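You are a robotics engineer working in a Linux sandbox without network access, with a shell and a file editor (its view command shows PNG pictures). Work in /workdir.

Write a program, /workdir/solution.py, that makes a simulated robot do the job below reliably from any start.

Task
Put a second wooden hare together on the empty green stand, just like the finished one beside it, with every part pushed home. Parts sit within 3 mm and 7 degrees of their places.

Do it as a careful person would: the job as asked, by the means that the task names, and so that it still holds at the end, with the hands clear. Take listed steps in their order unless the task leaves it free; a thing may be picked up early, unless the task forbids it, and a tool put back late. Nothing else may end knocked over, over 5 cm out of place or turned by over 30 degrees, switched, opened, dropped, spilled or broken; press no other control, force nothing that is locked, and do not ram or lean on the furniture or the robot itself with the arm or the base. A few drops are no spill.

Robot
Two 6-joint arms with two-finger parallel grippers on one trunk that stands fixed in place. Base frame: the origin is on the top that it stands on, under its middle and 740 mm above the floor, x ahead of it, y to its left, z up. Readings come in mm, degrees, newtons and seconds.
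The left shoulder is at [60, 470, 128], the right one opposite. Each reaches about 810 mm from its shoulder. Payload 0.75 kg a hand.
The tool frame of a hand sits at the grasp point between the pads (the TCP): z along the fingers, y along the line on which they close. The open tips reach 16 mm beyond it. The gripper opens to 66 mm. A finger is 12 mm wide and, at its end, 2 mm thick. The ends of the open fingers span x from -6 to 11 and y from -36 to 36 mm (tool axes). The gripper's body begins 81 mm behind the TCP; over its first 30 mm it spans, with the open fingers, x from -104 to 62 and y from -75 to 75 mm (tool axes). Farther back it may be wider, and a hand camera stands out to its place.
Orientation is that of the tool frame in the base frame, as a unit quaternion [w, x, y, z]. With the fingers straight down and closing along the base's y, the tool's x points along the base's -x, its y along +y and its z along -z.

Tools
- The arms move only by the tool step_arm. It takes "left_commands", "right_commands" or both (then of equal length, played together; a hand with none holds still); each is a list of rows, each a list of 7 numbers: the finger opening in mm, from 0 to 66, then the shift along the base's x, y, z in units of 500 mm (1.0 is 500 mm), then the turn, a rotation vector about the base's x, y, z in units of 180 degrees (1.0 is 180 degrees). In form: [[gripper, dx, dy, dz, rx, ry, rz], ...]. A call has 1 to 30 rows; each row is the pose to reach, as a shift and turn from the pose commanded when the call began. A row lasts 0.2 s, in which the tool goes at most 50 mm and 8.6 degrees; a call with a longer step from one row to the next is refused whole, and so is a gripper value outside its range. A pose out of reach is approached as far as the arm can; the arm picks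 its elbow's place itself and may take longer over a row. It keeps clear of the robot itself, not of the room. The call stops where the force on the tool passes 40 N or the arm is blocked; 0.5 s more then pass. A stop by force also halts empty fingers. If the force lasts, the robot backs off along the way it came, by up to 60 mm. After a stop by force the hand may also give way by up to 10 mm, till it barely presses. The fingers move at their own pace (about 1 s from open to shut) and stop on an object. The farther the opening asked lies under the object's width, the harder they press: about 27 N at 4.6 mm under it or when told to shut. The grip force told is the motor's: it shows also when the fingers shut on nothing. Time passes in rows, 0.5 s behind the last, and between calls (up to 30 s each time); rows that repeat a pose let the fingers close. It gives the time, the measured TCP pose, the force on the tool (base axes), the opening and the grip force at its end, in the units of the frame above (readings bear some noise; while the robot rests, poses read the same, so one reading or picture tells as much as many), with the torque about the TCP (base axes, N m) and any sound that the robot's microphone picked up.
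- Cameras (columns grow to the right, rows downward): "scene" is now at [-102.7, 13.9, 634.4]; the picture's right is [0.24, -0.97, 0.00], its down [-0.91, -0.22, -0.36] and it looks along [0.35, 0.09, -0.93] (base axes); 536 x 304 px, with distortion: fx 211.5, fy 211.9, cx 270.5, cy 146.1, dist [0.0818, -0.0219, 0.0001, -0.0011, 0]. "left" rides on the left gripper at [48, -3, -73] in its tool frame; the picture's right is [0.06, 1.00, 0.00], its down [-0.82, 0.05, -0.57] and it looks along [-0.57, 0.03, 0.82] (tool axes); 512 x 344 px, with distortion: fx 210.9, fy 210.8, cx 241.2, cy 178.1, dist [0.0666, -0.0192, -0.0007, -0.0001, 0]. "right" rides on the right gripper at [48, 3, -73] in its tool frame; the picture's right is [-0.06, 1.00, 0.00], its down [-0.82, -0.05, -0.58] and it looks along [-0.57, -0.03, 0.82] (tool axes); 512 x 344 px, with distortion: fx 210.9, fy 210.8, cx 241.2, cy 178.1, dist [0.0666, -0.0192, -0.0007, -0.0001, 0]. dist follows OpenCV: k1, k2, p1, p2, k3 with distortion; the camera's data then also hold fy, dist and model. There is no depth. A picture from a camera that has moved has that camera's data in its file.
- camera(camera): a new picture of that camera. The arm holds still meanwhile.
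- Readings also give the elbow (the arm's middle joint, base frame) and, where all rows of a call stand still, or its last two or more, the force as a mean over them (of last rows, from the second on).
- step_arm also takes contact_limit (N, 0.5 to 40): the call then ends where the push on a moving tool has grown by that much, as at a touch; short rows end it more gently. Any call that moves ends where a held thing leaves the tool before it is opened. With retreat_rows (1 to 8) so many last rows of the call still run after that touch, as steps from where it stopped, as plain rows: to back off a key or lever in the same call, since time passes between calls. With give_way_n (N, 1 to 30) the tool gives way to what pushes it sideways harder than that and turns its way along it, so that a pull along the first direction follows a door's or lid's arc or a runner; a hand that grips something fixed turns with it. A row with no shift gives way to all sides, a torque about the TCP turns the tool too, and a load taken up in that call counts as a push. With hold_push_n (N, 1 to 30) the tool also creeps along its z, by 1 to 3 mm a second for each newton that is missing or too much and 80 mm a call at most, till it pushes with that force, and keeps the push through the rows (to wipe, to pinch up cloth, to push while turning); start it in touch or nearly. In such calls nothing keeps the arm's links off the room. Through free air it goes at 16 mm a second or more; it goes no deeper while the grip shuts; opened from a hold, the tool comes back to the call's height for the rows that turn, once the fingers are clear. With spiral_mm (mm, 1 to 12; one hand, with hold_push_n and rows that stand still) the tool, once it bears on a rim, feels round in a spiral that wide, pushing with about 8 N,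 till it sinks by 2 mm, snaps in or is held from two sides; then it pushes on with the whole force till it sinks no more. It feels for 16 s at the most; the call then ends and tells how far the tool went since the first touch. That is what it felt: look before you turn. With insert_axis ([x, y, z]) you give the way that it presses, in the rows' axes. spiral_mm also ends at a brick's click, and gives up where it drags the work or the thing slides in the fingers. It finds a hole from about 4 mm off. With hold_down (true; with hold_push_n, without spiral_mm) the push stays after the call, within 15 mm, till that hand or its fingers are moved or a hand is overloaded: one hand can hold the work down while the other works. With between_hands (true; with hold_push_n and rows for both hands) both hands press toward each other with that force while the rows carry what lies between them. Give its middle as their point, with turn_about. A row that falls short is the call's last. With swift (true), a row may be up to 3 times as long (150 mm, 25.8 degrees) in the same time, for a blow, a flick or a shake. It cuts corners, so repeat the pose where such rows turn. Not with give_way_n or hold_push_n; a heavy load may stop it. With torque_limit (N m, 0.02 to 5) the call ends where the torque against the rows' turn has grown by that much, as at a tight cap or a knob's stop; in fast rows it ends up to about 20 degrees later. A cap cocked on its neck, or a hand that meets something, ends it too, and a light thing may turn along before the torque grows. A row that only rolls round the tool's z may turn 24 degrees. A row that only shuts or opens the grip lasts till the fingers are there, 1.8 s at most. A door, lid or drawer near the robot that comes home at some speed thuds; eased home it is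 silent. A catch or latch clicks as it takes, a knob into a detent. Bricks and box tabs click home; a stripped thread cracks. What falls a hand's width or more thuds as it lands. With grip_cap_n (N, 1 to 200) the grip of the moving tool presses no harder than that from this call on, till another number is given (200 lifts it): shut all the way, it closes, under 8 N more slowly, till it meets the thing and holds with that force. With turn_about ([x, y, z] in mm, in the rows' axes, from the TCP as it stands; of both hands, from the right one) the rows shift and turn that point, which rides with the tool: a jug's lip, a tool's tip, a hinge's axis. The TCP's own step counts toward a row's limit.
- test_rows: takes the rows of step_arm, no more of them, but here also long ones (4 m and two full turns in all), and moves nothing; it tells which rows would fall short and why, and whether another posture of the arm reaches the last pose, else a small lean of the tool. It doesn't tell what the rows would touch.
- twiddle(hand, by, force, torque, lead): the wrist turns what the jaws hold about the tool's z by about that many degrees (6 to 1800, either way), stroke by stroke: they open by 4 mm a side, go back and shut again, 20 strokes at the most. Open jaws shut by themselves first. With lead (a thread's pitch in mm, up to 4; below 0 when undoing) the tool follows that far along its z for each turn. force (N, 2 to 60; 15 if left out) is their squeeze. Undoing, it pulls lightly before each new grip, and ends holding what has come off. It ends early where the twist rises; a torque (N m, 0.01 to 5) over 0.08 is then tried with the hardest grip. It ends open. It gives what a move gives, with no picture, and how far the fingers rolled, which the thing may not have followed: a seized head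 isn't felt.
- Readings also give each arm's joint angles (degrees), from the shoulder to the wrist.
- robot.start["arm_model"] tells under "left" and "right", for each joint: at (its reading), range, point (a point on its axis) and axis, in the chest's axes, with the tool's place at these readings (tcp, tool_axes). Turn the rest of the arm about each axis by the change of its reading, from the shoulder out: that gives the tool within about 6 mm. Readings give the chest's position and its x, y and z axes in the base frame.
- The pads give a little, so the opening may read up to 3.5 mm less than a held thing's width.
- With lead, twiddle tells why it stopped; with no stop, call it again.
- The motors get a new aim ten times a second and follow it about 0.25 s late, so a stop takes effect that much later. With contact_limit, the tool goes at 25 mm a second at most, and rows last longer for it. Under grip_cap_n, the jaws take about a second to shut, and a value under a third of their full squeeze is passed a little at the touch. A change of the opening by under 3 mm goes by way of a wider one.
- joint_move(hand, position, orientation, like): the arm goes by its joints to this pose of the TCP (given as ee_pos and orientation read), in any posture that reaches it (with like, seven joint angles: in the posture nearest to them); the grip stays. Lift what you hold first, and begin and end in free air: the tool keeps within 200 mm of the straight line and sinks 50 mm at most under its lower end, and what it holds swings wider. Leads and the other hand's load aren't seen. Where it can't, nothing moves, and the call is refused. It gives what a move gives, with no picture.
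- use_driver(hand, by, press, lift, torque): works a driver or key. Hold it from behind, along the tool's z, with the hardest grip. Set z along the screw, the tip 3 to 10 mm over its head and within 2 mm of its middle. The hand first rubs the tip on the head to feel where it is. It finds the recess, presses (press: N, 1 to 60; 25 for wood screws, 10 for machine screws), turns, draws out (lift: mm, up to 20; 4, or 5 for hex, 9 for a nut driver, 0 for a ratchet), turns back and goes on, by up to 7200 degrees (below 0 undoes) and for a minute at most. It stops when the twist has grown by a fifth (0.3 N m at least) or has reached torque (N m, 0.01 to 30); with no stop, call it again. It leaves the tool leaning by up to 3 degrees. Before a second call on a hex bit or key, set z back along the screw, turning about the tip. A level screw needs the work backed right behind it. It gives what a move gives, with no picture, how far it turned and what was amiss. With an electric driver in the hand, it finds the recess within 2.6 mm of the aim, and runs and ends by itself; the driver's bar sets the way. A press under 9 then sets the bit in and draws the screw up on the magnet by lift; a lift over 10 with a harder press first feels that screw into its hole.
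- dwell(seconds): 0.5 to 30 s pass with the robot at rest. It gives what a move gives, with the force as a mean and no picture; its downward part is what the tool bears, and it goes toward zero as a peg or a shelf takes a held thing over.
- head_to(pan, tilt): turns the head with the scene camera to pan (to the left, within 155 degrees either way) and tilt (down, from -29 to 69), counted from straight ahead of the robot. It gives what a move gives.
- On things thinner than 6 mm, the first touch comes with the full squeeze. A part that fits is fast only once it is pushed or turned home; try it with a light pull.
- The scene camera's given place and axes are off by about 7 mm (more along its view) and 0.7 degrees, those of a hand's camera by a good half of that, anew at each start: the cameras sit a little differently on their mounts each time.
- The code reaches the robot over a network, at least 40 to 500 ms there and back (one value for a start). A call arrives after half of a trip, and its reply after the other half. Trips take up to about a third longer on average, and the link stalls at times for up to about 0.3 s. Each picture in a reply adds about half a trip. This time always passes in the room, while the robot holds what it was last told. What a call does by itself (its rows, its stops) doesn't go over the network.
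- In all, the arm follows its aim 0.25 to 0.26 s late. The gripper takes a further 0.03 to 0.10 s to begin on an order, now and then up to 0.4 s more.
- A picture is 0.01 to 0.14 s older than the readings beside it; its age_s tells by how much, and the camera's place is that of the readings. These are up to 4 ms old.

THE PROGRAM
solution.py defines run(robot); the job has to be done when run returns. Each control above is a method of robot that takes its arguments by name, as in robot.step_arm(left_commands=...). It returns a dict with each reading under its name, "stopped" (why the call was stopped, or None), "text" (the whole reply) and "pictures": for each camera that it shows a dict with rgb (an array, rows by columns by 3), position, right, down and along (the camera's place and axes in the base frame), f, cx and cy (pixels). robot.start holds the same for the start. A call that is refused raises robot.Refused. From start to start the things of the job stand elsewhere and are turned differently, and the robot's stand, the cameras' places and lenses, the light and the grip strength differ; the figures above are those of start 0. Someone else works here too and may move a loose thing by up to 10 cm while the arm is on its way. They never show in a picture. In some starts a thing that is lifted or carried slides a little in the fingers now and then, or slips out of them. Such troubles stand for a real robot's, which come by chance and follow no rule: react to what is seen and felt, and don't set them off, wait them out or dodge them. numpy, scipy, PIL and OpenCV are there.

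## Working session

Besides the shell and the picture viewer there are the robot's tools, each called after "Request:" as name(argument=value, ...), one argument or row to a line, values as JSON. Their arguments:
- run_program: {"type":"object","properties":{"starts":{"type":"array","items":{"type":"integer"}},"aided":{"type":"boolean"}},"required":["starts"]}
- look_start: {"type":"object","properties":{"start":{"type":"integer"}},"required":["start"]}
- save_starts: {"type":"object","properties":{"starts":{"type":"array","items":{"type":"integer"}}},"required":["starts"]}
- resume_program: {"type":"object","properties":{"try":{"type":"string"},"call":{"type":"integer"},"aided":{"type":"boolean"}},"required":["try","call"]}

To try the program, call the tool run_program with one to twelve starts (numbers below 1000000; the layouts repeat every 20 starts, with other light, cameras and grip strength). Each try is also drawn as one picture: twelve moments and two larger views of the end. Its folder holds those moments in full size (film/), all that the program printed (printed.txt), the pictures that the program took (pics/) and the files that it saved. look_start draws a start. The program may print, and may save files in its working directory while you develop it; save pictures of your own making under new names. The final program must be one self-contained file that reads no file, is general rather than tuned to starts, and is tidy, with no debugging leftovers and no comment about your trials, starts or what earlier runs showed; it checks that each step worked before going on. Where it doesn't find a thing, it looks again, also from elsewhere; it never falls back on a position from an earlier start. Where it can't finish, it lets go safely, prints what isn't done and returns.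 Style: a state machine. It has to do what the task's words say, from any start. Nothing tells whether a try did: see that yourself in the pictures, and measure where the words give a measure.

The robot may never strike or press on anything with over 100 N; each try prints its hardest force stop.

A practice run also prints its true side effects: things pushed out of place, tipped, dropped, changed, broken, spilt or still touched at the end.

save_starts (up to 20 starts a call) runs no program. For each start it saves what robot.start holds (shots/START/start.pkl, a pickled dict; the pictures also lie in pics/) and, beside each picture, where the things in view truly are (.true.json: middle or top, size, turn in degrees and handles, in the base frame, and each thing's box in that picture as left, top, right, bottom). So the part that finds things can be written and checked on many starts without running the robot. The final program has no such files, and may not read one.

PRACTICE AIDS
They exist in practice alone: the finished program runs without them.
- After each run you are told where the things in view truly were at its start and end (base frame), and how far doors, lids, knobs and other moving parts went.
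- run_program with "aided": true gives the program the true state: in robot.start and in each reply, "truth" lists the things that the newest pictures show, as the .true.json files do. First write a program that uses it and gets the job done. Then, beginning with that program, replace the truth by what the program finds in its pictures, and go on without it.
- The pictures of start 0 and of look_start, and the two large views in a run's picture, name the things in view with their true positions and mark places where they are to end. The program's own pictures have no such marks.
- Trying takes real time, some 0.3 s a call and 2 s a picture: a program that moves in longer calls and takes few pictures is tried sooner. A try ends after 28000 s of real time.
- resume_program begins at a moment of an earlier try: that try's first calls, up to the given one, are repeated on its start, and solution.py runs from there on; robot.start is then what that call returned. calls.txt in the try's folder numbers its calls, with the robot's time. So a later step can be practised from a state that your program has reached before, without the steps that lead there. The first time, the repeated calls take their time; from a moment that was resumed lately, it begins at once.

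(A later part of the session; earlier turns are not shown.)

```bash
cd /workdir/src; cat h_finder.py
```

```text
# ---------------------------------------------------------------- finding things

ON_TABLE = (20, 20, 1, 0.3, 0.3, 20)
NEARBY = (4, 4, 3, 0.6, 0.6, 2.5)
IN_FINGERS = (1.2, 0.6, 1.2, 1.5, 3, 1.5)
# Scores of a fit: for a thing that is known to be there, for one that may not be, and for one that leaves no doubt.
FAINT, SEEN, PLAIN = 0.14, 0.22, 0.4
PART_PAINTS = sorted({kind.paint for kind in KINDS})
FIELD = np.stack(np.meshgrid(np.arange(-100, 560, 4.0), np.arange(-480, 481, 4.0), [0.0], indexing="ij"), -1)[:, :, 0]
# Views of the stand for the right arm, mirrored for the left: shift of the aim, azimuth, elevation, distance.
SURVEY = (((0, 0), 60, 65, 270), ((0, 0), 10, 60, 230), ((20, -130), 0, 75, 290), ((0, -120), 90, 65, 280),
          ((0, 0), 90, 88, 240), ((0, 0), 130, 50, 250), ((40, -40), 185, 65, 260), ((30, -130), 180, 80, 280))


class Finder:
    """Takes the pictures and keeps the room's knowledge up to date."""

    def __init__(self, robot, room):
        self.robot, self.room = robot, room
        self.head_error, self.head_tint = np.eye(4), BOARD_TINT
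        self.clutter = 0

    def overview(self, pan=0):
        """A picture from the head, with both arms out of the way."""
        self.room.park_both()
        self.robot.head_to(pan=pan, tilt=68)
        picture = Picture(self.robot.camera(camera="scene")["pictures"]["scene"], self.head_tint)
        picture.pose = self.head_error @ picture.pose
        picture.bystanders = [shape for arm in self.room.arms for shape in arm.shapes()] + self.room.fixtures()
        return picture

    def look_at(self, point, earlier=(), others=(), distance=190, elevation=45):
        """A list with a close picture of a point, from a side that adds to the earlier ones; empty if there is no way."""
        room, eyes = self.room, [picture.pose[:3, 3] for picture in earlier]
        for arm, joints in islice(room.lookouts(room.arms, point, eyes, others, distance, elevation), 5):
            try:
                arm.grip = MAX_OPENING
                room.park(room.other(arm))
                room.go(arm, joints, 20)
                return [arm.look()]
            except Blocked:
                continue
        return []

    def look_round(self, point, count, others=(), distance=190, elevation=45):
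        pictures = []
        for _ in range(count):
            pictures += self.look_at(point, pictures, others, distance, elevation)
        return pictures

    # ---- the stand, the finished hare and the board

    def find_stands(self, picture):
        """Finds the empty stand and the finished hare roughly. Returns whether it did."""
        count, labels, stats, centres = cv2.connectedComponentsWithStats(np.uint8(picture.paints[GREEN] > 127))
        places = [picture.on_level(centres[k], STAND_TOP) for k in range(1, count) if stats[k, cv2.CC_STAT_AREA] > 60]
        places = [place for place in places if norm(place) < 800]
        found = []
        for shape, reach in ((STAND, 20), (FINISHED_HARE, 60)):
            poses = [shift(*place[:2]) @ spin for place in places for spin in spins(24)]
            poses = shortlist([picture], shape, poses, grid(reach, 4), 4, band=6)
            if not poses or slide([picture], shape, poses[0], grid(4, 4), band=6)[0] < 0:
                return False
            found.append(best_fit([picture], shape, poses, stiffness((9, 9, 6, 0.7, 0.7, 9)), reaches=(3, 2, 1.5)).pose)
            places = [place for place in places if norm((place - found[0][:3, 3])[:2]) > 70]
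        self.room.stand, self.room.model = map(levelled, found)
        self.room.board = self.room.stand @ shift(5)
        return True

    def calibrate(self):
        """Looks at the stand from many sides with each hand. Returns the pictures, or None if it saw too little."""
        room, sightings, pictures = self.room, [], []
        first_guess = room.stand
        for arm in room.arms:
            arm.find_fingers([arm.look()])
            own = []
            for (dx, dy), azimuth, elevation, distance in SURVEY:
                target = room.stand[:3, 3] + [dx, dy * arm.sign, 10]
                try:
                    room.travel(arm, arm.viewpoint(target, azimuth * arm.sign, elevation, distance), 35)
                except Blocked:
                    continue
                picture, others = arm.look(), [(FINISHED_HARE, room.model)]
                own.append(picture)
                if len(own) == 1:
                    arm.gauge()
                pose = slide([picture], STAND, room.stand, grid(60, 4), others, 7)[1]
                found = fit([picture], STAND, pose, stiffness((15, 15, 15, 4, 4, 4)), others, (10, 7, 5, 3, 2, 1.5, 1.5))
                if found.score > 0.35 and found.count > 80:
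                    weight = np.linalg.cholesky(loosened(found.information / 2, [0.3] * 3 + [0.15] * 3)).T
                    sightings.append((arm, picture.joints, inverse(picture.pose) @ found.pose, weight))
                    room.stand = calibrate(room.arms, sightings, first_guess)
            if sum(sighting[0] is arm for sighting in sightings) < 4:
                return None
            arm.find_fingers(own)
            room.stand = calibrate(room.arms, sightings, first_guess)
            arm.tint = board_tint([arm.place(picture) for picture in own], room.stand @ shift(5))
            pictures += own
        for picture in pictures:
            picture.arm.place(picture).balance(picture.arm.tint)
        correction = room.stand @ inverse(first_guess)
        room.model = correction @ room.model
        room.board = self.measure(pictures, BOARD, correction @ room.board)
        pictures.insert(0, self.calibrate_head())
        room.model = self.measure(pictures, FINISHED_HARE, room.model)
        return pictures

    def calibrate_head(self):
        """Corrects the head camera's pose and tint by the stand and the board. Returns its picture."""
        picture, things = self.overview(), joined([(BOARD, self.room.board), (STAND, self.room.stand)])
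        pose = slide([picture], things, np.eye(4), grid(40, 3), band=6)[1]
        error = inverse(fit([picture], things, pose, stiffness((9, 9, 9, 0.8, 0.8, 1)), reaches=(4, 3, 2, 1.5, 1.5)).pose)
        picture.pose, self.head_error = error @ picture.pose, error @ self.head_error
        self.head_tint = board_tint([picture], self.room.board)
        picture.balance(self.head_tint)
        return picture

    def measure(self, pictures, shape, pose, reach=24):
        """The pose of one of the big things that stand level on the table."""
        others = [thing for thing in self.room.things() if thing[0] is not shape]
        pose = slide(pictures, shape, pose, grid(reach, 3), others, 4)[1]
        return levelled(fit(pictures, shape, pose, stiffness(ON_TABLE), others, (8, 5, 3, 2, 1.5)).pose)

    # ---- loose parts

    def take_stock(self):
        """Forgets the parts that are no longer where they were, and follows the stand. Returns the overview."""
        room, picture = self.room, self.overview()
        room.stand = levelled(room.stand)
        room.loose = [part for part in room.loose
                      if vote([picture], [part.kind.paint], part.middle + grid(7, 2)[None], []).max() > 0.2]
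        pose = slide([picture], room.hare, room.stand, grid(120, 4), band=6)[1]
        if norm(difference(pose, room.stand)[:3]) > 12:
            room.stand = shortlist([picture], room.hare, [pose @ spin for spin in spins(36)], grid(12, 3), 1, band=6)[0]
            room.stand = self.measure([picture] + self.look_round(room.stand[:3, 3], 2, distance=260), room.hare, room.stand)
        if not room.missing():
            self.clutter = maximum_filter(self.blobs([picture]), (1, 5, 5)).clip(0)
        return picture

    def blobs(self, pictures):
        """For each paint of the parts, how much it stands out at each point of the field."""
        room = self.room
        ground, known = FIELD + room.support(FIELD)[..., None] * Z, room.things() + [(BOARD, room.board)]
        votes = np.max([vote(pictures, PART_PAINTS, ground + height * Z, known) for height in (6, 20)], 0)
        return gaussian_filter(votes, (0, 1.3, 1.3)) - gaussian_filter(votes, (0, 12, 12))

    def spots(self, pictures, clutter):
        """Places that show the paint of a missing part, the likeliest first: strength, point and kinds."""
        room, spots, blobs = self.room, [], self.blobs(pictures) - clutter
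        for layer, row, column in np.argwhere((blobs == maximum_filter(blobs, (1, 9, 9))) & (blobs > 0.1)):
            point, kinds = FIELD[row, column], [kind for kind in room.missing() if kind.paint == PART_PAINTS[layer]]
            if kinds and all(norm((point - arm.shoulder)[:2]) > ARM_BASE.high[0] + 15 for arm in room.arms):
                spots.append((blobs[layer, row, column], point + (room.support(point) + 12) * Z, kinds))
        for slot in RACK_SLOTS if EAR in room.missing() else ():
            point = carry(room.board @ slot, EAR.shape.middle)
            if all(norm(part.middle - point) > 10 for part in room.loose):
                spots.append((0.12 + 2 * vote(pictures, [EAR.paint], point + grid(3, 1.5)[None], []).max(), point, [EAR]))
        return sorted(spots, key=itemgetter(0), reverse=True)

    def search(self, pictures, patience, clutter=0):
        """Inspects the likeliest spots till all parts are known, or till too many spots have held none."""
        room, tried = self.room, []
        while room.missing() and patience:
            spots = [(strength, point, kinds) for strength, point, kinds in self.spots(pictures, clutter)
                     if not any(paint == kinds[0].paint and norm(point - earlier) < 20 for paint, earlier in tried)]
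            if not spots:
                break
            room.unknown = [point for strength, point, _ in spots if strength > 0.3]
            _, point, kinds = spots[0]
            tried.append((kinds[0].paint, point))
            patience -= not self.inspect(point, kinds)
        room.unknown = []

    def sweep(self):
        """Hand pictures that together cover the table round the board."""
        points = [carry(self.room.board, [x, y, 0]) for y, x in product((-300, -100, 100, 300), (-120, 120))]
        return [picture for point in points for picture in self.look_at(point, distance=280, elevation=70)]

    def inspect(self, point, kinds):
        """Looks at a spot from two sides and notes the part that lies there. Returns whether there is one."""
        room = self.room
        others = room.things() + room.fixtures()
        pictures = self.look_round(point, 2, others)
        for picture in pictures:
            picture.paints = picture.paints * (1 - cover(picture, room.things()))
        if not pictures:
            return False
        options = [(self.identify(pictures, kind, point), kind) for kind in kinds]
        found, kind = max(options, key=lambda option: evidence(option[0]))
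        for other in kinds if FAINT < found.score < PLAIN and len(pictures) > 1 else ():
            propped = self.identify_propped(pictures, other, point)
            if propped.score > 0.3 and evidence(propped) > evidence(found) + 10:
                found, kind = propped, other
        if found.score < SEEN or found.count < 40:
            return False
        room.loose.append(self.squared(Part(kind, found.pose, loosened(found.information, (2.5, 2.5, 2, 0.7, 0.7, 0.7)))))
        return True

    def identify(self, pictures, kind, point):
        """The best fit of a kind of part near a point, among all the ways in which it can lie."""
        room, shape = self.room, kind.shape
        beyond = np.abs(carry(inverse(room.board), point)[:2]) - BOARD.high[:2]
        outward = room.board[:3, beyond.argmax()] * np.sign(carry(inverse(room.board), point)[beyond.argmax()])
        attitudes = [spin @ resting(shape, up) for up, _ in kind.rests for spin in spins(18)]
        if abs(beyond.max()) < 50:
            attitudes += [turn(np.cross(Z, outward), lean) @ pose for lean in (10, 22) for pose in attitudes[:18]]
        poses = [shift(*point[:2]) @ attitude for attitude in attitudes]
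        for reach, step, keep in ((32, 4, 30), (4.5, 1.5, 8)):
            poses = shortlist(pictures, shape, [room.laid(shape, pose) for pose in poses], grid(reach, step), keep, band=1 + step / 2)
        if kind is EAR:
            poses += [slide(pictures, shape, room.board @ slot, grid(6, 1.5))[1] for slot in RACK_SLOTS
                      if norm(carry(room.board @ slot, shape.middle) - point) < 30]
        return self.refine(pictures, shape, poses, stiffness((6, 6, 2, 8, 8, 12)))

    def identify_propped(self, pictures, kind, point):
        """The best fit of a kind of part near a point, in any attitude in which something may prop it up."""
        shape = kind.shape
        place = shift(*triangulate(pictures, kind.paint, point, 0.7 * shape.radius))
        poses = [place @ frame(attitude, -attitude @ shape.middle) for attitude in Rotation.random(700, 0).as_matrix()]
        poses = shortlist(pictures, shape, poses, cloud(14, 4.5), 16, band=4)
        poses = [nudge(pose, np.r_[0, 0, 0, lean], shape.middle) for pose in poses for lean in cloud(12, 12)]
        found = self.refine(pictures, shape, shortlist(pictures, shape, poses, cloud(5, 2), 10), stiffness((6, 6, 6, 12, 12, 12)))
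        gap = clearance([(shape, found.pose)], self.room.floor() + self.room.things())
        return found if -6 < gap < 5 else found._replace(score=0)

    def refine(self, pictures, shape, poses, prior):
        """The best fit near one of these poses, or turned from there about the shape's own axis."""
        others = self.room.things() + [(BOARD, self.room.board)]
        found = best_fit(pictures, shape, poses, prior, others, (5, 3, 2, 1.5))
        found = best_fit(pictures, shape, [found.pose @ spin for spin in spins(12)], prior, others, (5, 3, 2, 1.5))
        return fit(pictures, shape, found.pose, prior, others, (2.5, 1.5, 1.5))

    def squared(self, part):
        """The feet and the collar are alike on both faces, and an ear in the rack is turned just as the rack is."""
        if part.kind in (FEET, COLLAR) and part.pose[2, 2] < 0:
            part.pose = nudge(part.pose, np.r_[0, 0, 0, 180 * part.pose[:3, 0]], part.kind.shape.middle)
        for slot in RACK_SLOTS if part.kind is EAR else ():
            error = difference(self.room.board @ slot, part.pose, EAR.shape.middle)
            if norm(error[:3]) < 8 and angle_between(part.pose[:3, 2], Z) < 20:
                part.pose = nudge(part.pose, error * [0, 0, 0, 1, 1, 1], EAR.shape.middle)
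                part.certainty = part.certainty + stiffness((99, 99, 99, 0.5, 0.5, 0.5))
                part.engaged = True
        return part

    def see_loose(self, arm, part):
        """Refines a loose part's pose from where the hand is. Returns the score of the fit."""
        picture, shape = arm.look(), part.kind.shape
        others = self.room.things(part) + [(BOARD, self.room.board)]
        found = best_fit([picture], shape, [part.pose, slide([picture], shape, part.pose, grid(7, 1), others)[1]],
                         part.certainty, others)
        part.pose, part.certainty = found.pose, loosened(found.information, (0.7, 0.7, 0.7, 0.3, 0.3, 0.3))
        self.squared(part)
        return found.score

    def free_spots(self, picture, part):
        """Flat places with room round them, where a part can be set down."""
        room, spots = self.room, []
        things = room.things(part) + room.fixtures()
        holders = carry(room.board, [piece.middle for piece in BOARD.pieces[1:]])
        for x, y in product((-135, -45, 45, 135), range(-220, 221, 40)):
            spot = carry(room.board, [x, y, 0])
            firm = abs(x) < BOARD.high[0] or vote([picture], [OAK], spot + grid(40, 8)[None], []).min() > 0.1
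            gap = min(clearance([(UNKNOWN_PART, shift(*spot))], things, 60), norm(holders - spot).min() - 50)
            if firm and gap > 10:
                spots.append((abs(spot[1]) / 4 - gap, spot))
        return [spot for _, spot in sorted(spots, key=itemgetter(0))[:6]]

    # ---- the held part and the hare

    def post_watcher(self, arm, point, hands, earlier):
        """Brings the other camera to see a point from a new side, clear of this arm at these poses. Returns its arm."""
        room = self.room
        busy = [shape for hand in hands for shape in arm.shapes(arm.joints_for(hand), arm.opening + 16)]
        others = room.things() + room.fixtures() + arm.shapes(arm.joints_for(hands[0]))[:4]
        eyes = [arm.camera_at(arm.joints)[:3, 3], *earlier]
        for watcher, joints in islice(room.lookouts([room.other(arm)], point, eyes, others, 165, 27, busy), 4):
            try:
                watcher.grip = MAX_OPENING
                room.go(watcher, joints, 20)
                return watcher
            except Blocked:
                continue
        return None

    def watch(self, arm, watcher):
        """Pictures from the hand that watches, if there is one, and from the hand at work."""
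        pictures = [hand.look() for hand in (watcher, arm) if hand]
        if watcher:
            pictures[0].bystanders = arm.shapes()[:4]
        return self.agree(pictures, arm.shapes()[4:])

    def find_hare(self, picture, others):
        """The pose in which a picture shows the unfinished hare, or None."""
        room = self.room
        others = [*others, *(thing for thing in room.things() if thing[0] is not room.hare)]
        found = fit([picture], room.hare, room.stand, stiffness(NEARBY), others)
        if found.score < PLAIN:
            planes = grid(16, 1.6), grid(12, 1.5) @ picture.pose[:3, :3].T
            poses = [slide([picture], room.hare, room.stand, offsets, others)[1] for offsets in planes]
            found = best_fit([picture], room.hare, [found.pose, *poses], stiffness(NEARBY), others)
        return found.pose if found.score > FAINT and found.count > 40 else None

    def agree(self, pictures, others=()):
        """Takes the hare's pose from the last picture, and corrects the poses of the other pictures by it."""
        room, kept = self.room, pictures[-1:]
        for picture in pictures[::-1]:
            pose = self.find_hare(picture, others)
            if pose is not None and picture is pictures[-1]:
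                room.stand = pose
            elif pose is not None:
                picture.pose = room.stand @ inverse(pose) @ picture.pose
                kept.insert(0, picture)
        return kept

    def view_hare(self, point, count, distance, without=None):
        """Pictures of a point of the hare from several sides."""
        room = self.room
        others = [(assembly([entry for entry in room.fitted if entry != without]), room.stand)] if without else []
        return self.agree(self.look_round(point, count, others + room.things()[1:] + room.fixtures(), distance, 30))

    def see_held(self, pictures, part):
        """Measures how a part sits in the fingers of the hand that took the last picture, also after it has slid."""
        hand, shape = pictures[-1].arm.hand, part.kind.shape
        others, prior = self.room.things() + [(BOARD, self.room.board)], stiffness(IN_FINGERS, hand)
        expected = hand @ part.in_hand

        def merit(option):
            change = difference(option.pose, expected, shape.middle)
            return evidence(option) - 8 - norm(change[:3]) / 2 - norm(change[3:]) / 5 if option.score > 0.3 else -np.inf

        found = fit(pictures, shape, expected, prior, others)
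        if found.score < PLAIN:
            offsets = grid(14, 1.5)[:, [0, 2, 1]] @ hand[:3, :3].T
            poses = (nudge(expected, np.r_[0, 0, 0, angle * hand[:3, 1]], shape.middle) for angle in range(-48, 49, 6))
            moved = max((fit(pictures, shape, pose, prior, others) for pose in shortlist(pictures, shape, poses, offsets, 3, others, 1.2)),
                        key=merit)
            found = moved if merit(moved) > evidence(found) else found
        if part.kind in (BODY, HEAD):
            backward = fit(pictures, shape, found.pose @ turn(Z, 180), prior, others)
            found = backward if evidence(backward) > evidence(found) + 10 else found
        part.pose = found.pose if found.score > FAINT else expected
        if part.kind is EGG:
            self.see_peg(pictures, part, others)
        part.in_hand = inverse(hand) @ part.pose

    def see_peg(self, pictures, egg, others):
        """Finds how the egg's square peg is turned, which its round shell does not show."""
        poses = [egg.pose @ turn(Z, angle) for angle in sorted(range(-40, 41, 10), key=abs)]
        found = best_fit(pictures, EGG_PEG, poses, stiffness((0.3, 0.3, 0.3, 0.3, 0.3, 15), egg.pose),
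                         others + [(EGG_SHELL, egg.pose)], (3, 2, 2, 1.5, 1.5))
        egg.pose = egg.pose @ turn(Z, heading(inverse(egg.pose) @ found.pose))

    def see_seat(self, arm, watcher, number):
        """Measures the held part and its seat together. Returns the seat's pose."""
        room, part, pictures = self.room, arm.load, self.watch(arm, watcher)
        self.see_held(pictures, part)
        host, others = HOSTS.get(part.kind), room.things()[1:]
        if host:
            others.append((assembly([entry for entry in room.fitted if entry[0] is not host]), room.stand))
        shape, place = (host.shape, host.seats[0]) if host else (room.hare, np.eye(4))
        guesses = [(shape, room.stand @ place, stiffness((1, 1, 1, 0.5, 0.5, 3 if host else 0.5))),
                   (part.kind.shape, part.pose, stiffness(IN_FINGERS, arm.hand))]
        base, held = fit_together(pictures, guesses, others, (3, 2, 1.5))
        if min(base.score, held.score) < FAINT:
            raise Blocked(f"lost sight of the {part.kind.name} or its seat")
        part.pose, part.in_hand = held.pose, inverse(arm.hand) @ held.pose
        return base.pose @ inverse(place) @ part.kind.seats[number]

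    def judge(self, pictures, kind, number):
        """Measures one part of the hare against the rest. Returns its fit, and how far it stands out of its seat."""
        room, seat = self.room, kind.seats[number]
        rest = assembly([entry for entry in room.fitted if entry != (kind, number)])
        prior = stiffness(np.r_[0.8 + 3 * np.abs(kind.way), 3, 3, 4], room.stand @ seat)
        results = []
        for out in range(0, int(kind.travel) + 5, 4):
            guesses = [(rest, room.stand, stiffness(NEARBY)), (kind.shape, room.stand @ seat @ shift(*-out * kind.way), prior)]
            stand, found = fit_together(pictures, guesses, room.things()[1:])
            results.append((found, -(inverse(stand.pose @ seat) @ found.pose)[:3, 3] @ kind.way))
            if found.score > PLAIN:
                break
        return max(results, key=lambda result: evidence(result[0]))
```

```bash
cd /workdir/src; cat i_job.py
```

```text
# ---------------------------------------------------------------- the job

TRIES = 8
HOME = 1.4
# How to hold a part on each attempt to enter its seat: aside in two directions, and twisted.
PROBES = (0, 0, 0), (0, 0, 0), (1.2, 0, 0), (-1.2, 0, 0), (0, 1.2, 0), (0, -1.2, 0), (0, 0, 4), (0, 0, -4)
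EGG_PROBES = (0, 0, 0), (0, 0, 0), (0, 0, 0), (0, 0, 4), (0, 0, -4), (0, 0, 0), (0, 0, 8), (0, 0, -8)


class Job:
    """The state machine. Each state is a method that returns the next state, or None at the end."""

    def __init__(self, robot):
        self.robot, self.room = robot, Room([Arm(robot, "left"), Arm(robot, "right")])
        self.finder = Finder(robot, self.room)
        self.tries, self.setbacks, self.standing_out = Counter(), [], {}
        self.arm = self.watcher = self.part = self.grasp = self.planner = None
        self.origin = self.target = self.seat = self.offset = self.probes = None
        self.calibrated, self.watch_posts = False, []

    def run(self):
        state = self.survey
        while state:
            try:
                state = state()
            except (Blocked, self.robot.Refused) as trouble:
                print("Setback:", trouble)
                state = self.recover

    def may_try(self, what, limit):
        self.tries[what] += 1
        return self.tries[what] <= limit

    # ---- finding out and choosing

    def survey(self):
        """Finds the stand, calibrates the arms on it and finds the parts."""
        if not self.may_try("survey", 3):
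            return self.finish
        if not any(self.finder.find_stands(self.finder.overview(pan)) for pan in (0, 25, -25)):
            return self.survey
        pictures = self.finder.calibrate()
        if pictures is None:
            return self.survey
        self.calibrated = True
        self.finder.search(pictures, 2)
        return self.choose

    def choose(self):
        """Decides which part is next and how to take it up."""
        room, finder = self.room, self.finder
        due = [kind for kind in KINDS if room.free_seats(kind) and self.tries[kind] < TRIES * len(kind.seats)
               and not (kind in NEEDS and room.free_seats(NEEDS[kind]))]
        if not due:
            return self.review
        kind = due[0]
        self.tries[kind] += 1
        overview = finder.take_stock()
        finder.search([overview], 2, finder.clutter)
        if not any(part.kind is kind for part in room.loose):
            finder.search([finder.overview()] + finder.sweep(), 5)
        parts = [part for part in room.loose if part.kind is kind]
        for part in sorted(parts, key=lambda part: part.pose[2, 2]):
            self.planner = Planner(room, part, finder.free_spots(overview, part), self.setbacks)
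            grip = self.planner.first_grip()
            if grip:
                self.part, (self.arm, self.grasp, self.arm.grip) = part, grip
                return self.pick
        self.tries[kind] += 2
        if parts:
            return self.choose
        room.set_fitted(room.fitted + [(kind, room.free_seats(kind)[0])])
        return self.examine

    # ---- handling a part

    def pick(self):
        """Takes the part up, and measures how it sits in the fingers."""
        arm, part, grasp, finder = self.arm, self.part, self.grasp, self.finder
        self.setbacks.append((arm, part.pose @ grasp.hand))
        self.room.travel(arm, part.pose @ grasp.hand @ shift(z=-APPROACH))
        for back in (16, 0):
            if finder.see_loose(arm, part) < FAINT:
                self.room.loose.remove(part)
                self.withdraw(0 if back else APPROACH - 16)
                return self.choose
            hand = part.pose @ grasp.hand
            if back:
                arm.glide(hand @ shift(z=-back))
        if arm.creep(hand, hand[:3, 2], stride=4, push=4, spread=0.5) > 2.5:
            raise Blocked(f"the fingers did not get round the {part.kind.name}")
        arm.relax()
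        opening = arm.opening
        arm.set_grip(0)
        if not max(3, grasp.width - 5) < arm.opening < grasp.width + 4:
            arm.set_grip(opening)
            self.room.loose.remove(part)
            raise Blocked(f"the grip missed the {part.kind.name}")
        in_hand = inverse(arm.hand) @ part.pose
        arm.load, part.width, part.in_hand = part, arm.opening, shift(y=-(in_hand @ grasp.hand)[1, 3]) @ in_hand
        self.origin, self.watch_posts, self.tries["carry"] = part.pose, [], 0
        if part.engaged:
            self.draw_out()
        else:
            arm.glide(shift(z=22) @ arm.hand, 8)
        part.engaged = False
        finder.see_held([arm.look()], part)
        self.setbacks.pop()
        return self.carry

    def draw_out(self):
        """Pulls the held part gently out of a slot or off its seat."""
        arm, kind = self.arm, self.part.kind
        way = -(arm.hand @ self.part.in_hand)[:3, :3] @ kind.way
        if arm.creep(shift(*(kind.travel + 6) * way) @ arm.hand, way, stride=4, push=9) > 5:
            raise Blocked(f"the {kind.name} did not come free")

    def carry(self):
        """Decides where the held part goes."""
        self.target, self.seat = self.planner.destination(self.arm, self.grasp, self.may_try("carry", 3))
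        if self.target:
            return self.approach
        if self.seat is None or self.tries["carry"] > 5:
            self.seat = self.origin
        return self.set_down if self.tries["carry"] < 8 else self.let_go

    def set_down(self):
        """Puts the part on a free spot, to be taken up anew."""
        arm, part = self.arm, self.part
        self.room.travel(arm, shift(z=25) @ self.seat @ inverse(part.in_hand))
        self.finder.see_held([arm.look()], part)
        arm.glide(shift(z=9) @ self.seat @ inverse(part.in_hand))
        arm.creep(shift(z=-12) @ self.seat @ inverse(part.in_hand), -Z, push=2.5, spread=0.8)
        return self.let_go

    def let_go(self):
        """Leaves the part where it is, as a loose one."""
        part = self.part
        self.release()
        part.certainty = stiffness((3, 3, 2, 5, 5, 5))
        if self.finder.see_loose(self.arm, part) < SEEN:
            self.room.loose.remove(part)
        return self.choose

    def release(self):
        """Opens the fingers as far as there is room, and draws them back."""
        arm, part = self.arm, self.part
        arm.relax()
        part.pose, part.in_hand, arm.load = arm.hand @ part.in_hand, None, None
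        things = self.room.things(part)
        openings = [min(arm.opening + spare, MAX_OPENING) for spare in (16, 11, 7)]
        arm.set_grip(next((wide for wide in openings if clearance(hand_shapes(arm.hand, wide), things, 1) >= 1), openings[-1]))
        self.withdraw(APPROACH)

    def withdraw(self, distance):
        """Draws the hand back along its fingers, or as far as the arm can."""
        arm = self.arm
        for back in np.arange(distance, 0, -8):
            if arm.slack(arm.joints_for(arm.hand @ shift(z=-back))) > 0:
                return arm.glide(arm.hand @ shift(z=-back), 12)

    # ---- putting a part in

    def sight(self):
        """Looks at the held part and its seat. Returns how far it is out of the seat, and its offset to the side."""
        kind, (number, spin) = self.part.kind, self.target
        self.seat = self.finder.see_seat(self.arm, self.watcher, number) @ spin
        miss = carry(inverse(self.seat) @ self.part.pose, kind.joint) - kind.joint
        return -miss @ kind.way, miss - (miss @ kind.way) * kind.way

    def aim(self, out):
        """The pose of the hand that holds the part so far out of its seat."""
        return self.seat @ shift(*-out * self.part.kind.way) @ self.offset @ inverse(self.part.in_hand)

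    def advance(self, out, **options):
        kind = self.part.kind
        self.arm.creep(self.aim(out), self.seat[:3, :3] @ kind.way, carry(self.part.in_hand, kind.joint), **options)

    def approach(self):
        """Brings the part before its seat, and the other hand's camera to its side."""
        arm, kind = self.arm, self.part.kind
        self.seat, self.offset = self.planner.seated(*self.target), np.eye(4)
        self.probes = iter(EGG_PROBES if kind is EGG else PROBES)
        self.setbacks.append((arm, self.aim(0)))
        self.room.travel(arm, self.aim(kind.travel + HOVER))
        hands = [self.aim(kind.travel + 5), self.aim(0), self.aim(0) @ shift(z=-APPROACH), arm.hand]
        point = carry(self.seat, kind.joint - (kind.travel + 5) * kind.way)
        self.watcher = self.finder.post_watcher(arm, point, hands, self.watch_posts)
        if self.watcher:
            self.watch_posts.append(self.watcher.camera_at(self.watcher.joints)[:3, 3])
        self.sight()
        if norm(difference(self.aim(0), arm.hand)[3:]) > 15:
            self.setbacks.pop()
            self.watch_posts = []
            return self.carry
        return self.line_up

    def line_up(self):
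        """Holds the part just short of its seat, squarely before it."""
        arm, kind, probe = self.arm, self.part.kind, next(self.probes, None)
        if probe is None:
            raise Blocked(f"the {kind.name} would not enter its seat")
        self.offset = shift(*np.dot(probe[:2], [X, np.cross(kind.way, X)])) @ turn(kind.way, probe[2])
        for _ in range(3):
            arm.glide(self.aim(kind.travel + 8), 8)
            self.sight()
            miss = difference(self.aim(kind.travel + 8), arm.hand, carry(self.part.in_hand, kind.joint))
            if norm(miss[:3]) < 5 and norm(miss[3:]) < 5:
                return self.enter
        raise Blocked(f"the {kind.name} could not be lined up")

    def enter(self):
        """Centres the part on its seat, and feels it in by a few millimetres."""
        arm, kind = self.arm, self.part.kind
        way, joint = self.seat[:3, :3] @ kind.way, carry(self.part.in_hand, kind.joint)
        self.advance(kind.travel + 3)
        for step in range(8):
            if step % 3 == 0:
                self.sight()
            miss = difference(self.aim(0), arm.hand, joint)
            if norm(np.cross(miss[:3], way)) < 0.45 and norm(miss[3:]) < 1.5:
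                break
            arm.correct(self.aim(kind.travel + 2), joint, np.r_[0.25 + np.abs(way), 0.7, 0.7, 0.7])
        for _ in range(2):
            self.advance(kind.travel - 4, push=3)
            out, self.offset[:3, 3] = self.sight()
            if out < kind.travel - 2.5 and norm(self.offset[:3, 3]) < 3:
                return self.push_home
            if out > kind.travel - 1.2:
                break
        arm.relax()
        arm.glide(shift(*-14 * way) @ arm.hand, 8)
        return self.line_up

    def push_home(self):
        """Slides the part to the end of its seat and lets go of it."""
        for _ in range(3):
            self.advance(-2 if self.part.kind.way[2] else -1, stride=3, push=3, spread=0.7)
            out, self.offset[:3, 3] = self.sight()
            if out < 1.6:
                break
        self.release()
        self.setbacks.pop()
        self.room.loose.remove(self.part)
        self.room.set_fitted(self.room.fitted + [(self.part.kind, self.target[0])])
        return self.check

    # ---- checking

    def check(self):
        """Looks at the part that was last put in, from where the hands are."""
        kind, number = self.room.fitted[-1]
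        found, out = self.finder.judge(self.finder.watch(self.arm, self.watcher), kind, number)
        home = found.score > 0.3 and found.count > 30 and out < (3.5 if kind is ARM else HOME)
        return self.choose if home else self.examine

    def examine(self):
        """Looks at the part that was last put in, from two new sides."""
        room, (kind, number) = self.room, self.room.fitted[-1]
        point = carry(room.stand @ kind.seats[number], kind.shape.middle)
        self.assess(self.finder.view_hare(point, 2, 170, (kind, number)), kind, number)
        return self.press

    def assess(self, pictures, kind, number):
        """Notes what is to be done about a part of the hare: nothing, pressing it in, or putting it in anew."""
        room = self.room
        if not pictures:
            return
        found, out = self.finder.judge(pictures, kind, number)
        self.standing_out.pop((kind, number), None)
        if found.count < 25 or found.score > SEEN and out < HOME:
            return
        if found.score > SEEN and kind is ARM:
            self.standing_out[kind, number] = out
        elif kind not in [NEEDS.get(other) for other, _ in room.fitted]:
            room.set_fitted([entry for entry in room.fitted if entry != (kind, number)])
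            if found.score > SEEN:
                room.loose.append(Part(kind, found.pose, stiffness((2, 2, 2, 2, 2, 2)), engaged=True))

    def press(self):
        """Pushes an arm of the hare that stands out home with the shut fingertips."""
        room = self.room
        entry = next((entry for entry in self.standing_out if self.may_try(entry, 5)), None)
        if entry is None:
            return self.choose
        kind, number = entry
        planner, seat = Planner(room, Part(kind, None, None), [], self.setbacks), room.stand @ kind.seats[number]
        choice = cheapest(product(room.arms, pokes()), lambda arm, poke: planner.awkwardness(arm, seat @ poke.hand),
                          lambda arm, poke: planner.fitting(arm, poke, seat))[1]
        if choice is None:
            return self.press
        arm, poke = self.arm, _ = choice

        def aim(out):
            return room.stand @ kind.seats[number] @ shift(*-out * kind.way) @ poke.hand

        self.setbacks.append((arm, aim(0)))
        arm.set_grip(30)
        room.travel(arm, aim(kind.travel + HOVER))
        self.finder.agree([arm.look()])
        arm.set_grip(0)
        arm.glide(aim(self.standing_out[entry] + 6), 8)
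        arm.creep(aim(-0.7 - 0.7 * self.tries[entry]), seat[:3, :3] @ kind.way, spread=0.8)
        arm.relax()
        arm.glide(aim(kind.travel + HOVER))
        self.setbacks.pop()
        del self.standing_out[entry]
        return self.press

    def review(self):
        """Looks at the whole hare from all round."""
        room = self.room
        if not self.may_try("review", 7):
            return self.finish
        pictures = self.finder.view_hare(carry(room.stand, [-10, 0, 85]), 4, 220)
        before = len(room.fitted)
        for kind, number in room.fitted[::-1]:
            self.assess(pictures, kind, number)
        to_press = any(self.tries[entry] < 5 for entry in self.standing_out)
        return self.press if to_press or len(room.fitted) < before else self.finish

    # ---- trouble and the end

    def recover(self):
        """Gets clear after a move that failed."""
        room, arm = self.room, self.arm
        if not self.may_try("recover", 30):
            return self.finish
        if not self.calibrated:
            return self.survey
        if arm is None:
            return self.choose
        arm.relax()
        if arm.load and arm.opening < 0.6 * arm.load.width:
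            room.loose.remove(arm.load)
            arm.load = None
        if arm.load is None:
            self.withdraw(APPROACH if arm.hand[2, 3] < 200 else 0)
            return self.choose
        if self.may_try(("back off", self.part.kind, self.tries[self.part.kind], self.tries["carry"]), 2):
            if self.part.engaged or clearance(arm.shapes()[4:], [(room.hare, room.stand)]) < 5:
                self.draw_out()
            elif arm.hand[2, 3] < 60:
                arm.glide(shift(z=25) @ arm.hand, 8)
        return self.carry

    def finish(self):
        """Takes the hands away and tells what is not done."""
        room = self.room
        for arm in room.arms:
            try:
                if arm.load:
                    self.release()
                room.park(arm)
            except Blocked as trouble:
                print(f"The {arm.side} arm could not park:", trouble)
        undone = [f"{kind.name} not fitted" for kind in KINDS for _ in room.free_seats(kind)]
        undone += [f"{kind.name} stands {out:.1f} mm out" for (kind, _), out in self.standing_out.items()]
        print("Not done: " + ", ".join(undone) if undone else "The hare is complete.")


def run(robot):
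    Job(robot).run()
```

```bash
cd /workdir/dev; cat lg.sh sm.py ov.py | head -120; ls ../runs/020_start20 ../runs/020_start20/pics | head -40; cat ../runs/020_start20/log.txt | cut -c1-200
```

```text
#!/bin/bash
# condensed log
grep -E "==|->|PRINT|STOPPED|SOUND|identify|judge|stock|False|Trace|Error|sight out|grip" /workdir/runs/$1/log.txt | awk '/sight out/{s=s" "$4; next} {if(s!=""){print "      outs:" s; s=""} print}' | cut -c1-${2:-150}
"""python sm.py RUN... : one line per insertion"""
import sys,re,glob
for run in sys.argv[1:]:
  for f in sorted(glob.glob(f'/workdir/runs/{run}*/log.txt')):
    print('---',f.split('/')[-2]); line=''; state=''; last=None
    for l in open(f):
        m=re.match(r'\[(\d+)\] == (\w+) t=\S+ cpu=\S+ ?(\w*)',l)
        if m:
            if state=='enter' and last: line+=f' {last[0]:.1f}({last[1]:.1f})'+('' if m[2]=='push_home' else 'x')
            state=m[2]
            if state=='pick': print(line) if line else 0; line=f' [{m[1]}] {m[3]}'
            elif state in('set_down','let_go','examine','review','recover'): line+=' '+state
            elif state=='approach': line+=' A'
            continue
        m=re.search(r'sight out (\S+) aside \[(.*?)\]',l)
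        if m: last=float(m[1]),sum(float(x)**2 for x in m[2].split())**.5
        m=re.search(r'judge \w+ \d out (\S+) (\S+)/',l)
        if m and state in('check','examine'): line+=f' J{m[1]}/{m[2]}'
        if 'PRINT' in l: line+=' !'+l.split('PRINT')[1].strip().replace('Setback: ','')[:34]
        if 'loose False' in l: line+=' gone'
        m=re.search(r' hare \[(.*?)\]',l)
        if m and state not in('examine','review','press'):
            v=[float(x) for x in m[1].split()]
            if (v[0]**2+v[1]**2)**.5>5 or abs(v[5])>3: line+=f' <{state[:4]} {v[0]:.0f},{v[1]:.0f},{v[5]:.0f}>'
    print(line[:600])
from lib import *
import pickle,sys,glob
np.set_printoptions(suppress=True,linewidth=200,precision=2)
BYNAME={k.name:k for k in KINDS}
def load(run):
    D=pickle.load(open(glob.glob(f'/workdir/runs/{run}/dump.pkl')[0],'rb'))
    if 'tint' not in D['pics'][-1]:
      for side in ('left','right','scene'):
        mine=[d for d in D['pics'][2:22] if d['side']==side]
        t=board_tint([picture(d) for d in mine[-5:]],D['board']) if mine else BOARD_TINT
        for d in D['pics']:
            if d['side']==side: d['tint']=t
    return D
def picture(d):
    T=d['pose']
    p=Picture(dict(rgb=d['rgb'] if d['rgb'].ndim==3 else cv2.imdecode(d['rgb'],1),f=d['focus'][0],fy=d['focus'][1],cx=d['centre'][0],cy=d['centre'][1],dist=d['lens'],right=T[:3,0],down=T[:3,1],along=T[:3,2],position=T[:3,3]),d.get('tint',BOARD_TINT))
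    if d.get('hand') is not None: p.riders=hand_shapes(inverse(T)@d['hand'],d['opening'])[:2]
    if d.get('holder') is not None: p.bystanders=hand_shapes(*d['holder'])
    p.joints,p.opening,p.side=d['joints'],d['opening'],d['side']
    p.arm=sys.intern(d['side']) if d['joints'] is not None else None
    return p
def shape_of(name):
    if name in BYNAME: return BYNAME[name].shape
    if name=='stand': return STAND
    if name=='board': return BOARD
    if name=='model': return FINISHED_HARE
    if isinstance(name,tuple): return assembly([(BYNAME[k],n) for k,n in name])
    order=[(k,s) for k in KINDS for s in k.seats]
    return joined([(STAND,np.eye(4))]+[(k.shape,s) for k,s in order[:int(name)]])
def draw(p,items,size=380,text='',box=None,gain=1.,lines=True):
    O=[outline(p,s,T,items,1.5) for s,T in items]
    if box is None:
        k=min(items,key=lambda i:i[0].radius); uv=p.pixels(carry(k[1],k[0].points)); c=(uv.min(0)+uv.max(0))/2; h=min((uv.max(0)-uv.min(0)).max()/2+25,170); box=(c[0]-h,c[1]-h,c[0]+h,c[1]+h)
    sc=size/(box[2]-box[0]); A=np.array([[-sc,0,box[2]*sc],[0,-sc,box[3]*sc]])
    im=cv2.warpAffine(np.clip(p.image[:,:,::-1]*gain,0,255).astype(np.uint8),A,(size,int(round(sc*(box[3]-box[1])))),flags=cv2.INTER_CUBIC)
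    if lines:
      for o,col in zip(O,[(255,255,0)]+[(0,255,255)]*30):
        for u in o.pixels@A[:,:2].T+A[:,2]: cv2.circle(im,(int(u[0]*8),int(u[1]*8)),5,col,-1,cv2.LINE_AA,3)
    cv2.putText(im,text,(3,14),0,.45,(0,255,0),1); return im
def sheet(ims,cols,name='/workdir/v/a.png'):
    H=max(i.shape[0] for i in ims); W=max(i.shape[1] for i in ims)
    ims=[cv2.copyMakeBorder(i,0,H-i.shape[0],0,W-i.shape[1],0) for i in ims]
    while len(ims)%cols: ims.append(ims[0]*0)
    cv2.imwrite(name,np.vstack([np.hstack(ims[i:i+cols]) for i in range(0,len(ims),cols)]))
if __name__=='__main__':
    ims=[]; full=False
    for a in sys.argv[2:]:
        if '_' in a: D=load(a); continue
        full=a.endswith('f'); bare=a.endswith('b'); i=int(a.rstrip('fb')); p=picture(D['pics'][i])
        F={}
        for f in D['fits']:
            if f['pics'] and i in f['pics'] and f['pose'] is not None: F[f['tag']+str(f['name'])]=f
        F=list(F.values())[::-1]
        items=[(shape_of(f['name']),f['pose']) for f in F]
        ims.append(draw(p,items,512 if full or not F else 380,f'{i} '+' '.join(f"{f['tag']} {f['score']:.2f}" for f in F),(0,0,512,344) if full or not F else None,lines=not bare))
    sheet(ims,int(sys.argv[1]))
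../runs/020_start20:
calls.txt
dump.pkl
film
film.png
log.txt
pics
printed.txt
solution.py

../runs/020_start20/pics:
000_left.json
000_left.png
000_right.json
000_right.png
000_scene.json
000_scene.png
005_scene.json
005_scene.png
007_scene.json
007_scene.png
009_scene.json
009_scene.png
011_scene.json
011_scene.png
013_scene.json
013_scene.png
015_scene.json
015_scene.png
017_scene.json
017_scene.png
019_scene.json
019_scene.png
021_scene.json
021_scene.png
[0] == survey t=0 cpu=0 
[8] == survey t=12 cpu=1 
[14] == survey t=18 cpu=2 
[20] == survey t=24 cpu=2 
[20] == finish t=24 cpu=2 
[20] PRINT Not done: feet not fitted, egg not fitted, body not fitted, arm not fitted, arm not fitted, collar not fitted, head not fitted, ear not fitted, ear not fitted
[20] cpu 2.109784752 rss 150
```

```bash
cd /workdir/dev; cat fake.py sim.py pl1.py | head -220
```

```text
"""Offline smoke test: python fake.py LAYOUT [slip=CALL] ; runs /workdir/solution.py (dev build) on a crude kinematic fake in /tmp/fake_LAYOUT"""
import sys,os,pickle,json,importlib.util
n=int(sys.argv[1]); OPT=dict(a.split('=') for a in sys.argv[2:])
os.makedirs(f'/workdir/runs/fake_start{n}',exist_ok=True); os.chdir(f'/workdir/runs/fake_start{n}')
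import sim; from sim import *
spec=importlib.util.spec_from_file_location('sol','/workdir/solution.py'); sol=importlib.util.module_from_spec(spec); spec.loader.exec_module(sol)
COL=np.array([[58, 103, 51], [127, 47, 43], [95, 64, 43], [190, 156, 66], [191, 188, 188], [84, 90, 101], [30, 28, 20], [144, 94, 105], [36, 35, 34], [116, 118, 101], [146, 125, 97]],float)
rng=np.random.default_rng(n)
class Fake:
    class Refused(Exception): pass
    def __init__(s):
        s.start=FakeRobot(n).start; s.room=make_room(n); s.t=0; s.calls=0
        for p in s.room.loose: p.pose=p.pose if p.kind is EAR else s.room.laid(p.kind.shape,p.pose)
        for p in s.room.loose:
            if p.kind is EAR: p.pose=min((s.room.board@k for k in RACK_SLOTS),key=lambda T:norm(T[:3,3]-p.pose[:3,3]))
        s.arms={a.side:a for a in s.room.arms}
        for a in s.room.arms: a.read(s.start); a.cmd=a.tool(a.joints-a.sag(a.joints)); a.held=None; a.f=np.zeros(3)
        s.head=Picture(s.start['pictures']['scene']).pose; s.pan=s.start['head pan, tilt'][0]; s.head0=(s.head,s.pan)
    def reply(s,stopped=None):
        r=dict(stopped=stopped,text='',time=s.t)
        for k,a in s.arms.items():
            T=a.tool(a.joints); r[k+'_ee_pos']=T[:3,3]; r[k+'_orientation']=np.roll(Rotation.from_matrix(T[:3,:3]).as_quat(),1)
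            r[k+'_joint angles']=np.insert(a.joints,2,0); r[k+'_gripper_width']=a.opening; r[k+'_force']=a.f
        return r
    def seat(s,p):
        for seat in p.kind.seats:
            for sp in spins(p.kind.turns):
                T=s.room.stand@seat@sp; d=difference(p.pose,T); way=T[:3,:3]@p.kind.way; out=-d[:3]@way
                if out<p.kind.travel and norm(np.cross(d[:3],way))<12 and norm(d[3:])<46: yield T,way,out,norm(np.cross(d[:3],way))<1.3 and norm(d[3:])<4
    def step_arm(s,**k):
        s.calls+=1; stopped=None
        for side,a in s.arms.items():
            rows=k.get(side+'_commands')
            if not rows: continue
            assert len(rows)<=30; last=np.zeros(6); c0=a.cmd; s.t+=.7+.2*len(rows)
            for r in rows:
                d=np.r_[np.array(r[1:4])*500,np.array(r[4:])*180]; e=difference(nudge(c0,d),nudge(c0,last)); last=d
                if norm(e[:3])>50 or norm(e[3:])>8.6 or np.isnan(d).any(): raise s.Refused('row too long')
                a.cmd=nudge(c0,d); q=a.solve(a.cmd); q=q+a.sag(q)
                if not np.isnan(q).any(): a.joints=np.clip(a.joints,q-.85*a.play(a.joints),q+.85*a.play(a.joints))
            a.f=np.zeros(3); p=a.held
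            if p:
                p.pose=a.hand@p.grip; push=(s.room.laid(p.kind.shape,p.pose)[2,3]-p.pose[2,3])*Z; fits=list(s.seat(p))
                if fits:
                    T,way,out,ok=max(fits,key=lambda f:f[3]); p.inside=ok or getattr(p,'inside',False); push=way*min(0,out-(0 if p.inside else p.kind.travel-.7))
                else: p.inside=False; push=push*(push[2]>0)
                if norm(push)>0: a.joints=a.joints_for(shift(*push)@a.hand); a.f=push*1.4; p.pose=a.hand@p.grip
                if s.calls>=int(OPT.get('slip',1e9)) and p.pose[2,3]>100 and not fits:
                    OPT.pop('slip'); up=p.kind.rests[int(OPT.get('rest',-1))][0]; p.pose=s.room.laid(p.kind.shape,shift(330,-90)@turn(Z,rng.uniform(0,360))@resting(p.kind.shape,up)); a.held=None; stopped='the held thing left the tool'
            g=rows[-1][0]
            if a.held and g>a.opening:
                p=a.held; a.held=None; fits=[f for f in s.seat(p) if p.inside]
                if fits: p.pose=fits[0][0]@shift(*-p.kind.way*(2 if p.kind is ARM else 0))
                else:
                    up=max((u for u,_ in p.kind.rests),key=lambda u:(p.pose[:3,:3]@unit(u))[2]); tilt=Rotation.align_vectors([Z],[p.pose[:3,:3]@unit(up)])[0].as_rotvec(degrees=True)
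                    p.pose=s.room.laid(p.kind.shape,nudge(p.pose,np.r_[0,0,0,tilt],p.kind.shape.middle))
            if not a.held and g<a.opening:
                for p in s.room.loose:
                    L=carry(inverse(a.hand)@p.pose,p.kind.shape.skin); L=L[(np.abs(L[:,0])<8)&(L[:,2]<2)&(L[:,2]>-25)]
                    if len(L)>2 and np.abs(L[:,1]).max()<a.opening/2 and np.ptp(L[:,1])>g:
                        a.held=p; p.grip=shift(y=-(L[:,1].max()+L[:,1].min())/2)@inverse(a.hand)@p.pose; a.opening=np.ptp(L[:,1])-.8; p.inside=False; break
            if not a.held: a.opening=g
            if g==0 and not a.held:
                for p in s.room.loose:
                    if p.kind is ARM and clearance(a.shapes()[:1],[(ARM.shape,p.pose)])<.5:
                        for T,*_ in s.seat(p): p.pose=T
        return s.reply(stopped)
    def head_to(s,pan,tilt): s.head=turn(Z,pan-s.head0[1])@s.head0[0]; return s.reply()
    def camera(s,camera):
        d=dict(s.start['pictures'][camera]); p=Picture(d); p.pose=s.head if camera=='scene' else s.arms[camera].camera_at(s.arms[camera].joints); eye=p.pose[:3,3]
        H,W=d['rgb'].shape[:2]; im=np.zeros((H*3,W*3,3),np.uint8); im[:]=COL[OAK]; items=[]
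        things=[(BOARD,s.room.board),(STAND,s.room.stand),(FINISHED_HARE,s.room.model)]+[(q.kind.shape,q.pose) for q in s.room.loose]
        for a in s.room.arms: things+=a.shapes()[:2 if a.side==camera else 4]
        for sh,T in things:
            P=carry(T,sh.points)
            for i,pc in enumerate(sh.pieces):
                Q=P[pc.corners]; rank=(0 if pc.paint==GREY else 1 if pc.paint==GREEN else 2,-norm(carry(T,pc.middle)-eye)-(15 if pc.paint==WOOD else 0))
                marks=[(P[m.corners],m.paint) for m in sh.marks if m.piece==i and np.mean(np.sum(unit(eye-P[m.corners])*(m.normals@T[:3,:3].T),1))>.1]
                if pc.paint==GREY: Q=carry(T,level(grid(345,5)[:,:2].clip([-95,-330],[95,330]),6))
                items.append((rank,[(Q,pc.paint)]+marks))
        for _,polys in sorted(items,key=itemgetter(0)):
            for Q,paint in polys:
                Q=Q[carry(inverse(p.pose),Q)[:,2]>5]
                if len(Q)>2: cv2.fillConvexPoly(im,cv2.convexHull(np.int32((p.pixels(Q).clip(-3000,3000)*3+1)*8)),tuple(COL[paint]),shift=3)
        d['rgb']=(cv2.GaussianBlur(cv2.resize(im,(W,H),interpolation=cv2.INTER_AREA),(0,0),.7)+rng.normal(0,2,(H,W,3))).clip(0,255).astype(np.uint8)
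        d.update(position=eye,right=p.pose[:3,0],down=p.pose[:3,1],along=p.pose[:3,2]); s.t+=.3
        return dict(stopped=None,text='',pictures={camera:d})
f=Fake(); sol.run(f)
print('layout',n,'calls',f.calls,'t',round(f.t),'unseated',[p.kind.name for p in f.room.loose if not any(x[2]<1 and x[3] for x in f.seat(p))])
from lib import *
import pickle,json,time
np.set_printoptions(suppress=True,linewidth=200,precision=2)
class FakeRobot:
    def __init__(s,n): s.start=pickle.load(open(f'/workdir/shots/{n}/start.pkl','rb'))
def truth(n):
    T={}
    for c in ('scene','left','right'):
        for t in json.load(open(f'/workdir/shots/{n}/pics/000_{c}.true.json'))['things']: T[(t['name'],tuple(t['centre']))]=t
    return list(T.values())
NAMES={'hare feet':FEET,'hare body':BODY,'hare arm':ARM,'bow collar':COLLAR,'hare head':HEAD,'hare ear':EAR,'peg egg':EGG}
def truth_pose(t):
    k=NAMES[t['name']]
    return shift(*t['centre'])@turn(Z,t['yaw']-90)@turn(Y,t['tilt'])@shift(*-k.shape.middle)
def make_room(n):
    r=FakeRobot(n); arms=[Arm(r,'left'),Arm(r,'right')]; room=Room(arms); T=truth(n)
    for t in T:
        if t['name']=='hare stand': room.stand=shift(*t['centre'][:2])
        if t['name'] in NAMES: room.loose.append(Part(NAMES[t["name"]],truth_pose(t),np.eye(6)))
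    room.board=shift(5)@room.stand; room.model=shift(0,262)@room.stand
    for a in arms: a.joints=a.joints_for(shift(330,-a.sign*400,260)@DOWN)
    return room
from sim import *
import sys
def spots_of(room,part):
    spots=[]; things=room.things(part)+room.fixtures(); holders=carry(room.board,[p.middle for p in BOARD.pieces[1:]])
    for x,y in product((-135,-45,45,135),range(-220,221,40)):
        spot=carry(room.board,[x,y,0]); gap=min(clearance([(UNKNOWN_PART,shift(*spot))],things,60),norm(holders-spot).min()-50)
        if spot[0]<360 and gap>10: spots.append((abs(spot[1])/4-gap,spot))
    return [s for _,s in sorted(spots,key=itemgetter(0))[:6]]
def desc(arm,hand):
    return f"{arm.side[0]} z{np.round(hand[:3,2],2)} y{np.round(hand[:3,1],2)}"
for n in map(int,sys.argv[1:]):
    room=make_room(n); print('== layout',n,room.stand[:2,3])
    for p in room.loose: p.pose=p.pose if p.kind is EAR else room.laid(p.kind.shape,p.pose)
    for kind in KINDS:
      for _ in kind.seats:
        part=sorted((p for p in room.loose if p.kind is kind),key=lambda p:p.pose[2,2])[0]
        line=f'{kind.name:6s} {np.round(part.middle)} t{angle_between(part.pose[:3,2],Z):.0f}'
        for rep in range(4):
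            t=time.time(); pl=Planner(room,part,spots_of(room,part),[]); g=pl.first_grip()
            if not g: line+=' NO GRIP'; break
            arm,grasp,opening=g; part.in_hand=inverse(grasp.hand); part.width=grasp.width
            target,pose=pl.destination(arm,grasp,True); part.in_hand=None
            line+=f' | {arm.side[0]} w{grasp.width:.0f} g{grasp.cost:.1f} take{pl.taking(arm,grasp)[0]:.1f} '
            if target: line+=f'seat{pl.seating(arm,grasp)[0]:.1f} {time.time()-t:.0f}s'; break
            if pose is None: line+='NO DEST'; break
            part.pose=pose; line+=f'-> {np.round(part.middle)} t{angle_between(pose[:3,2],Z):.0f} {time.time()-t:.0f}s'
        print(line,flush=True)
        room.loose.remove(part); room.set_fitted(room.fitted+[(kind,target[0] if target else room.free_seats(kind)[0])])
```

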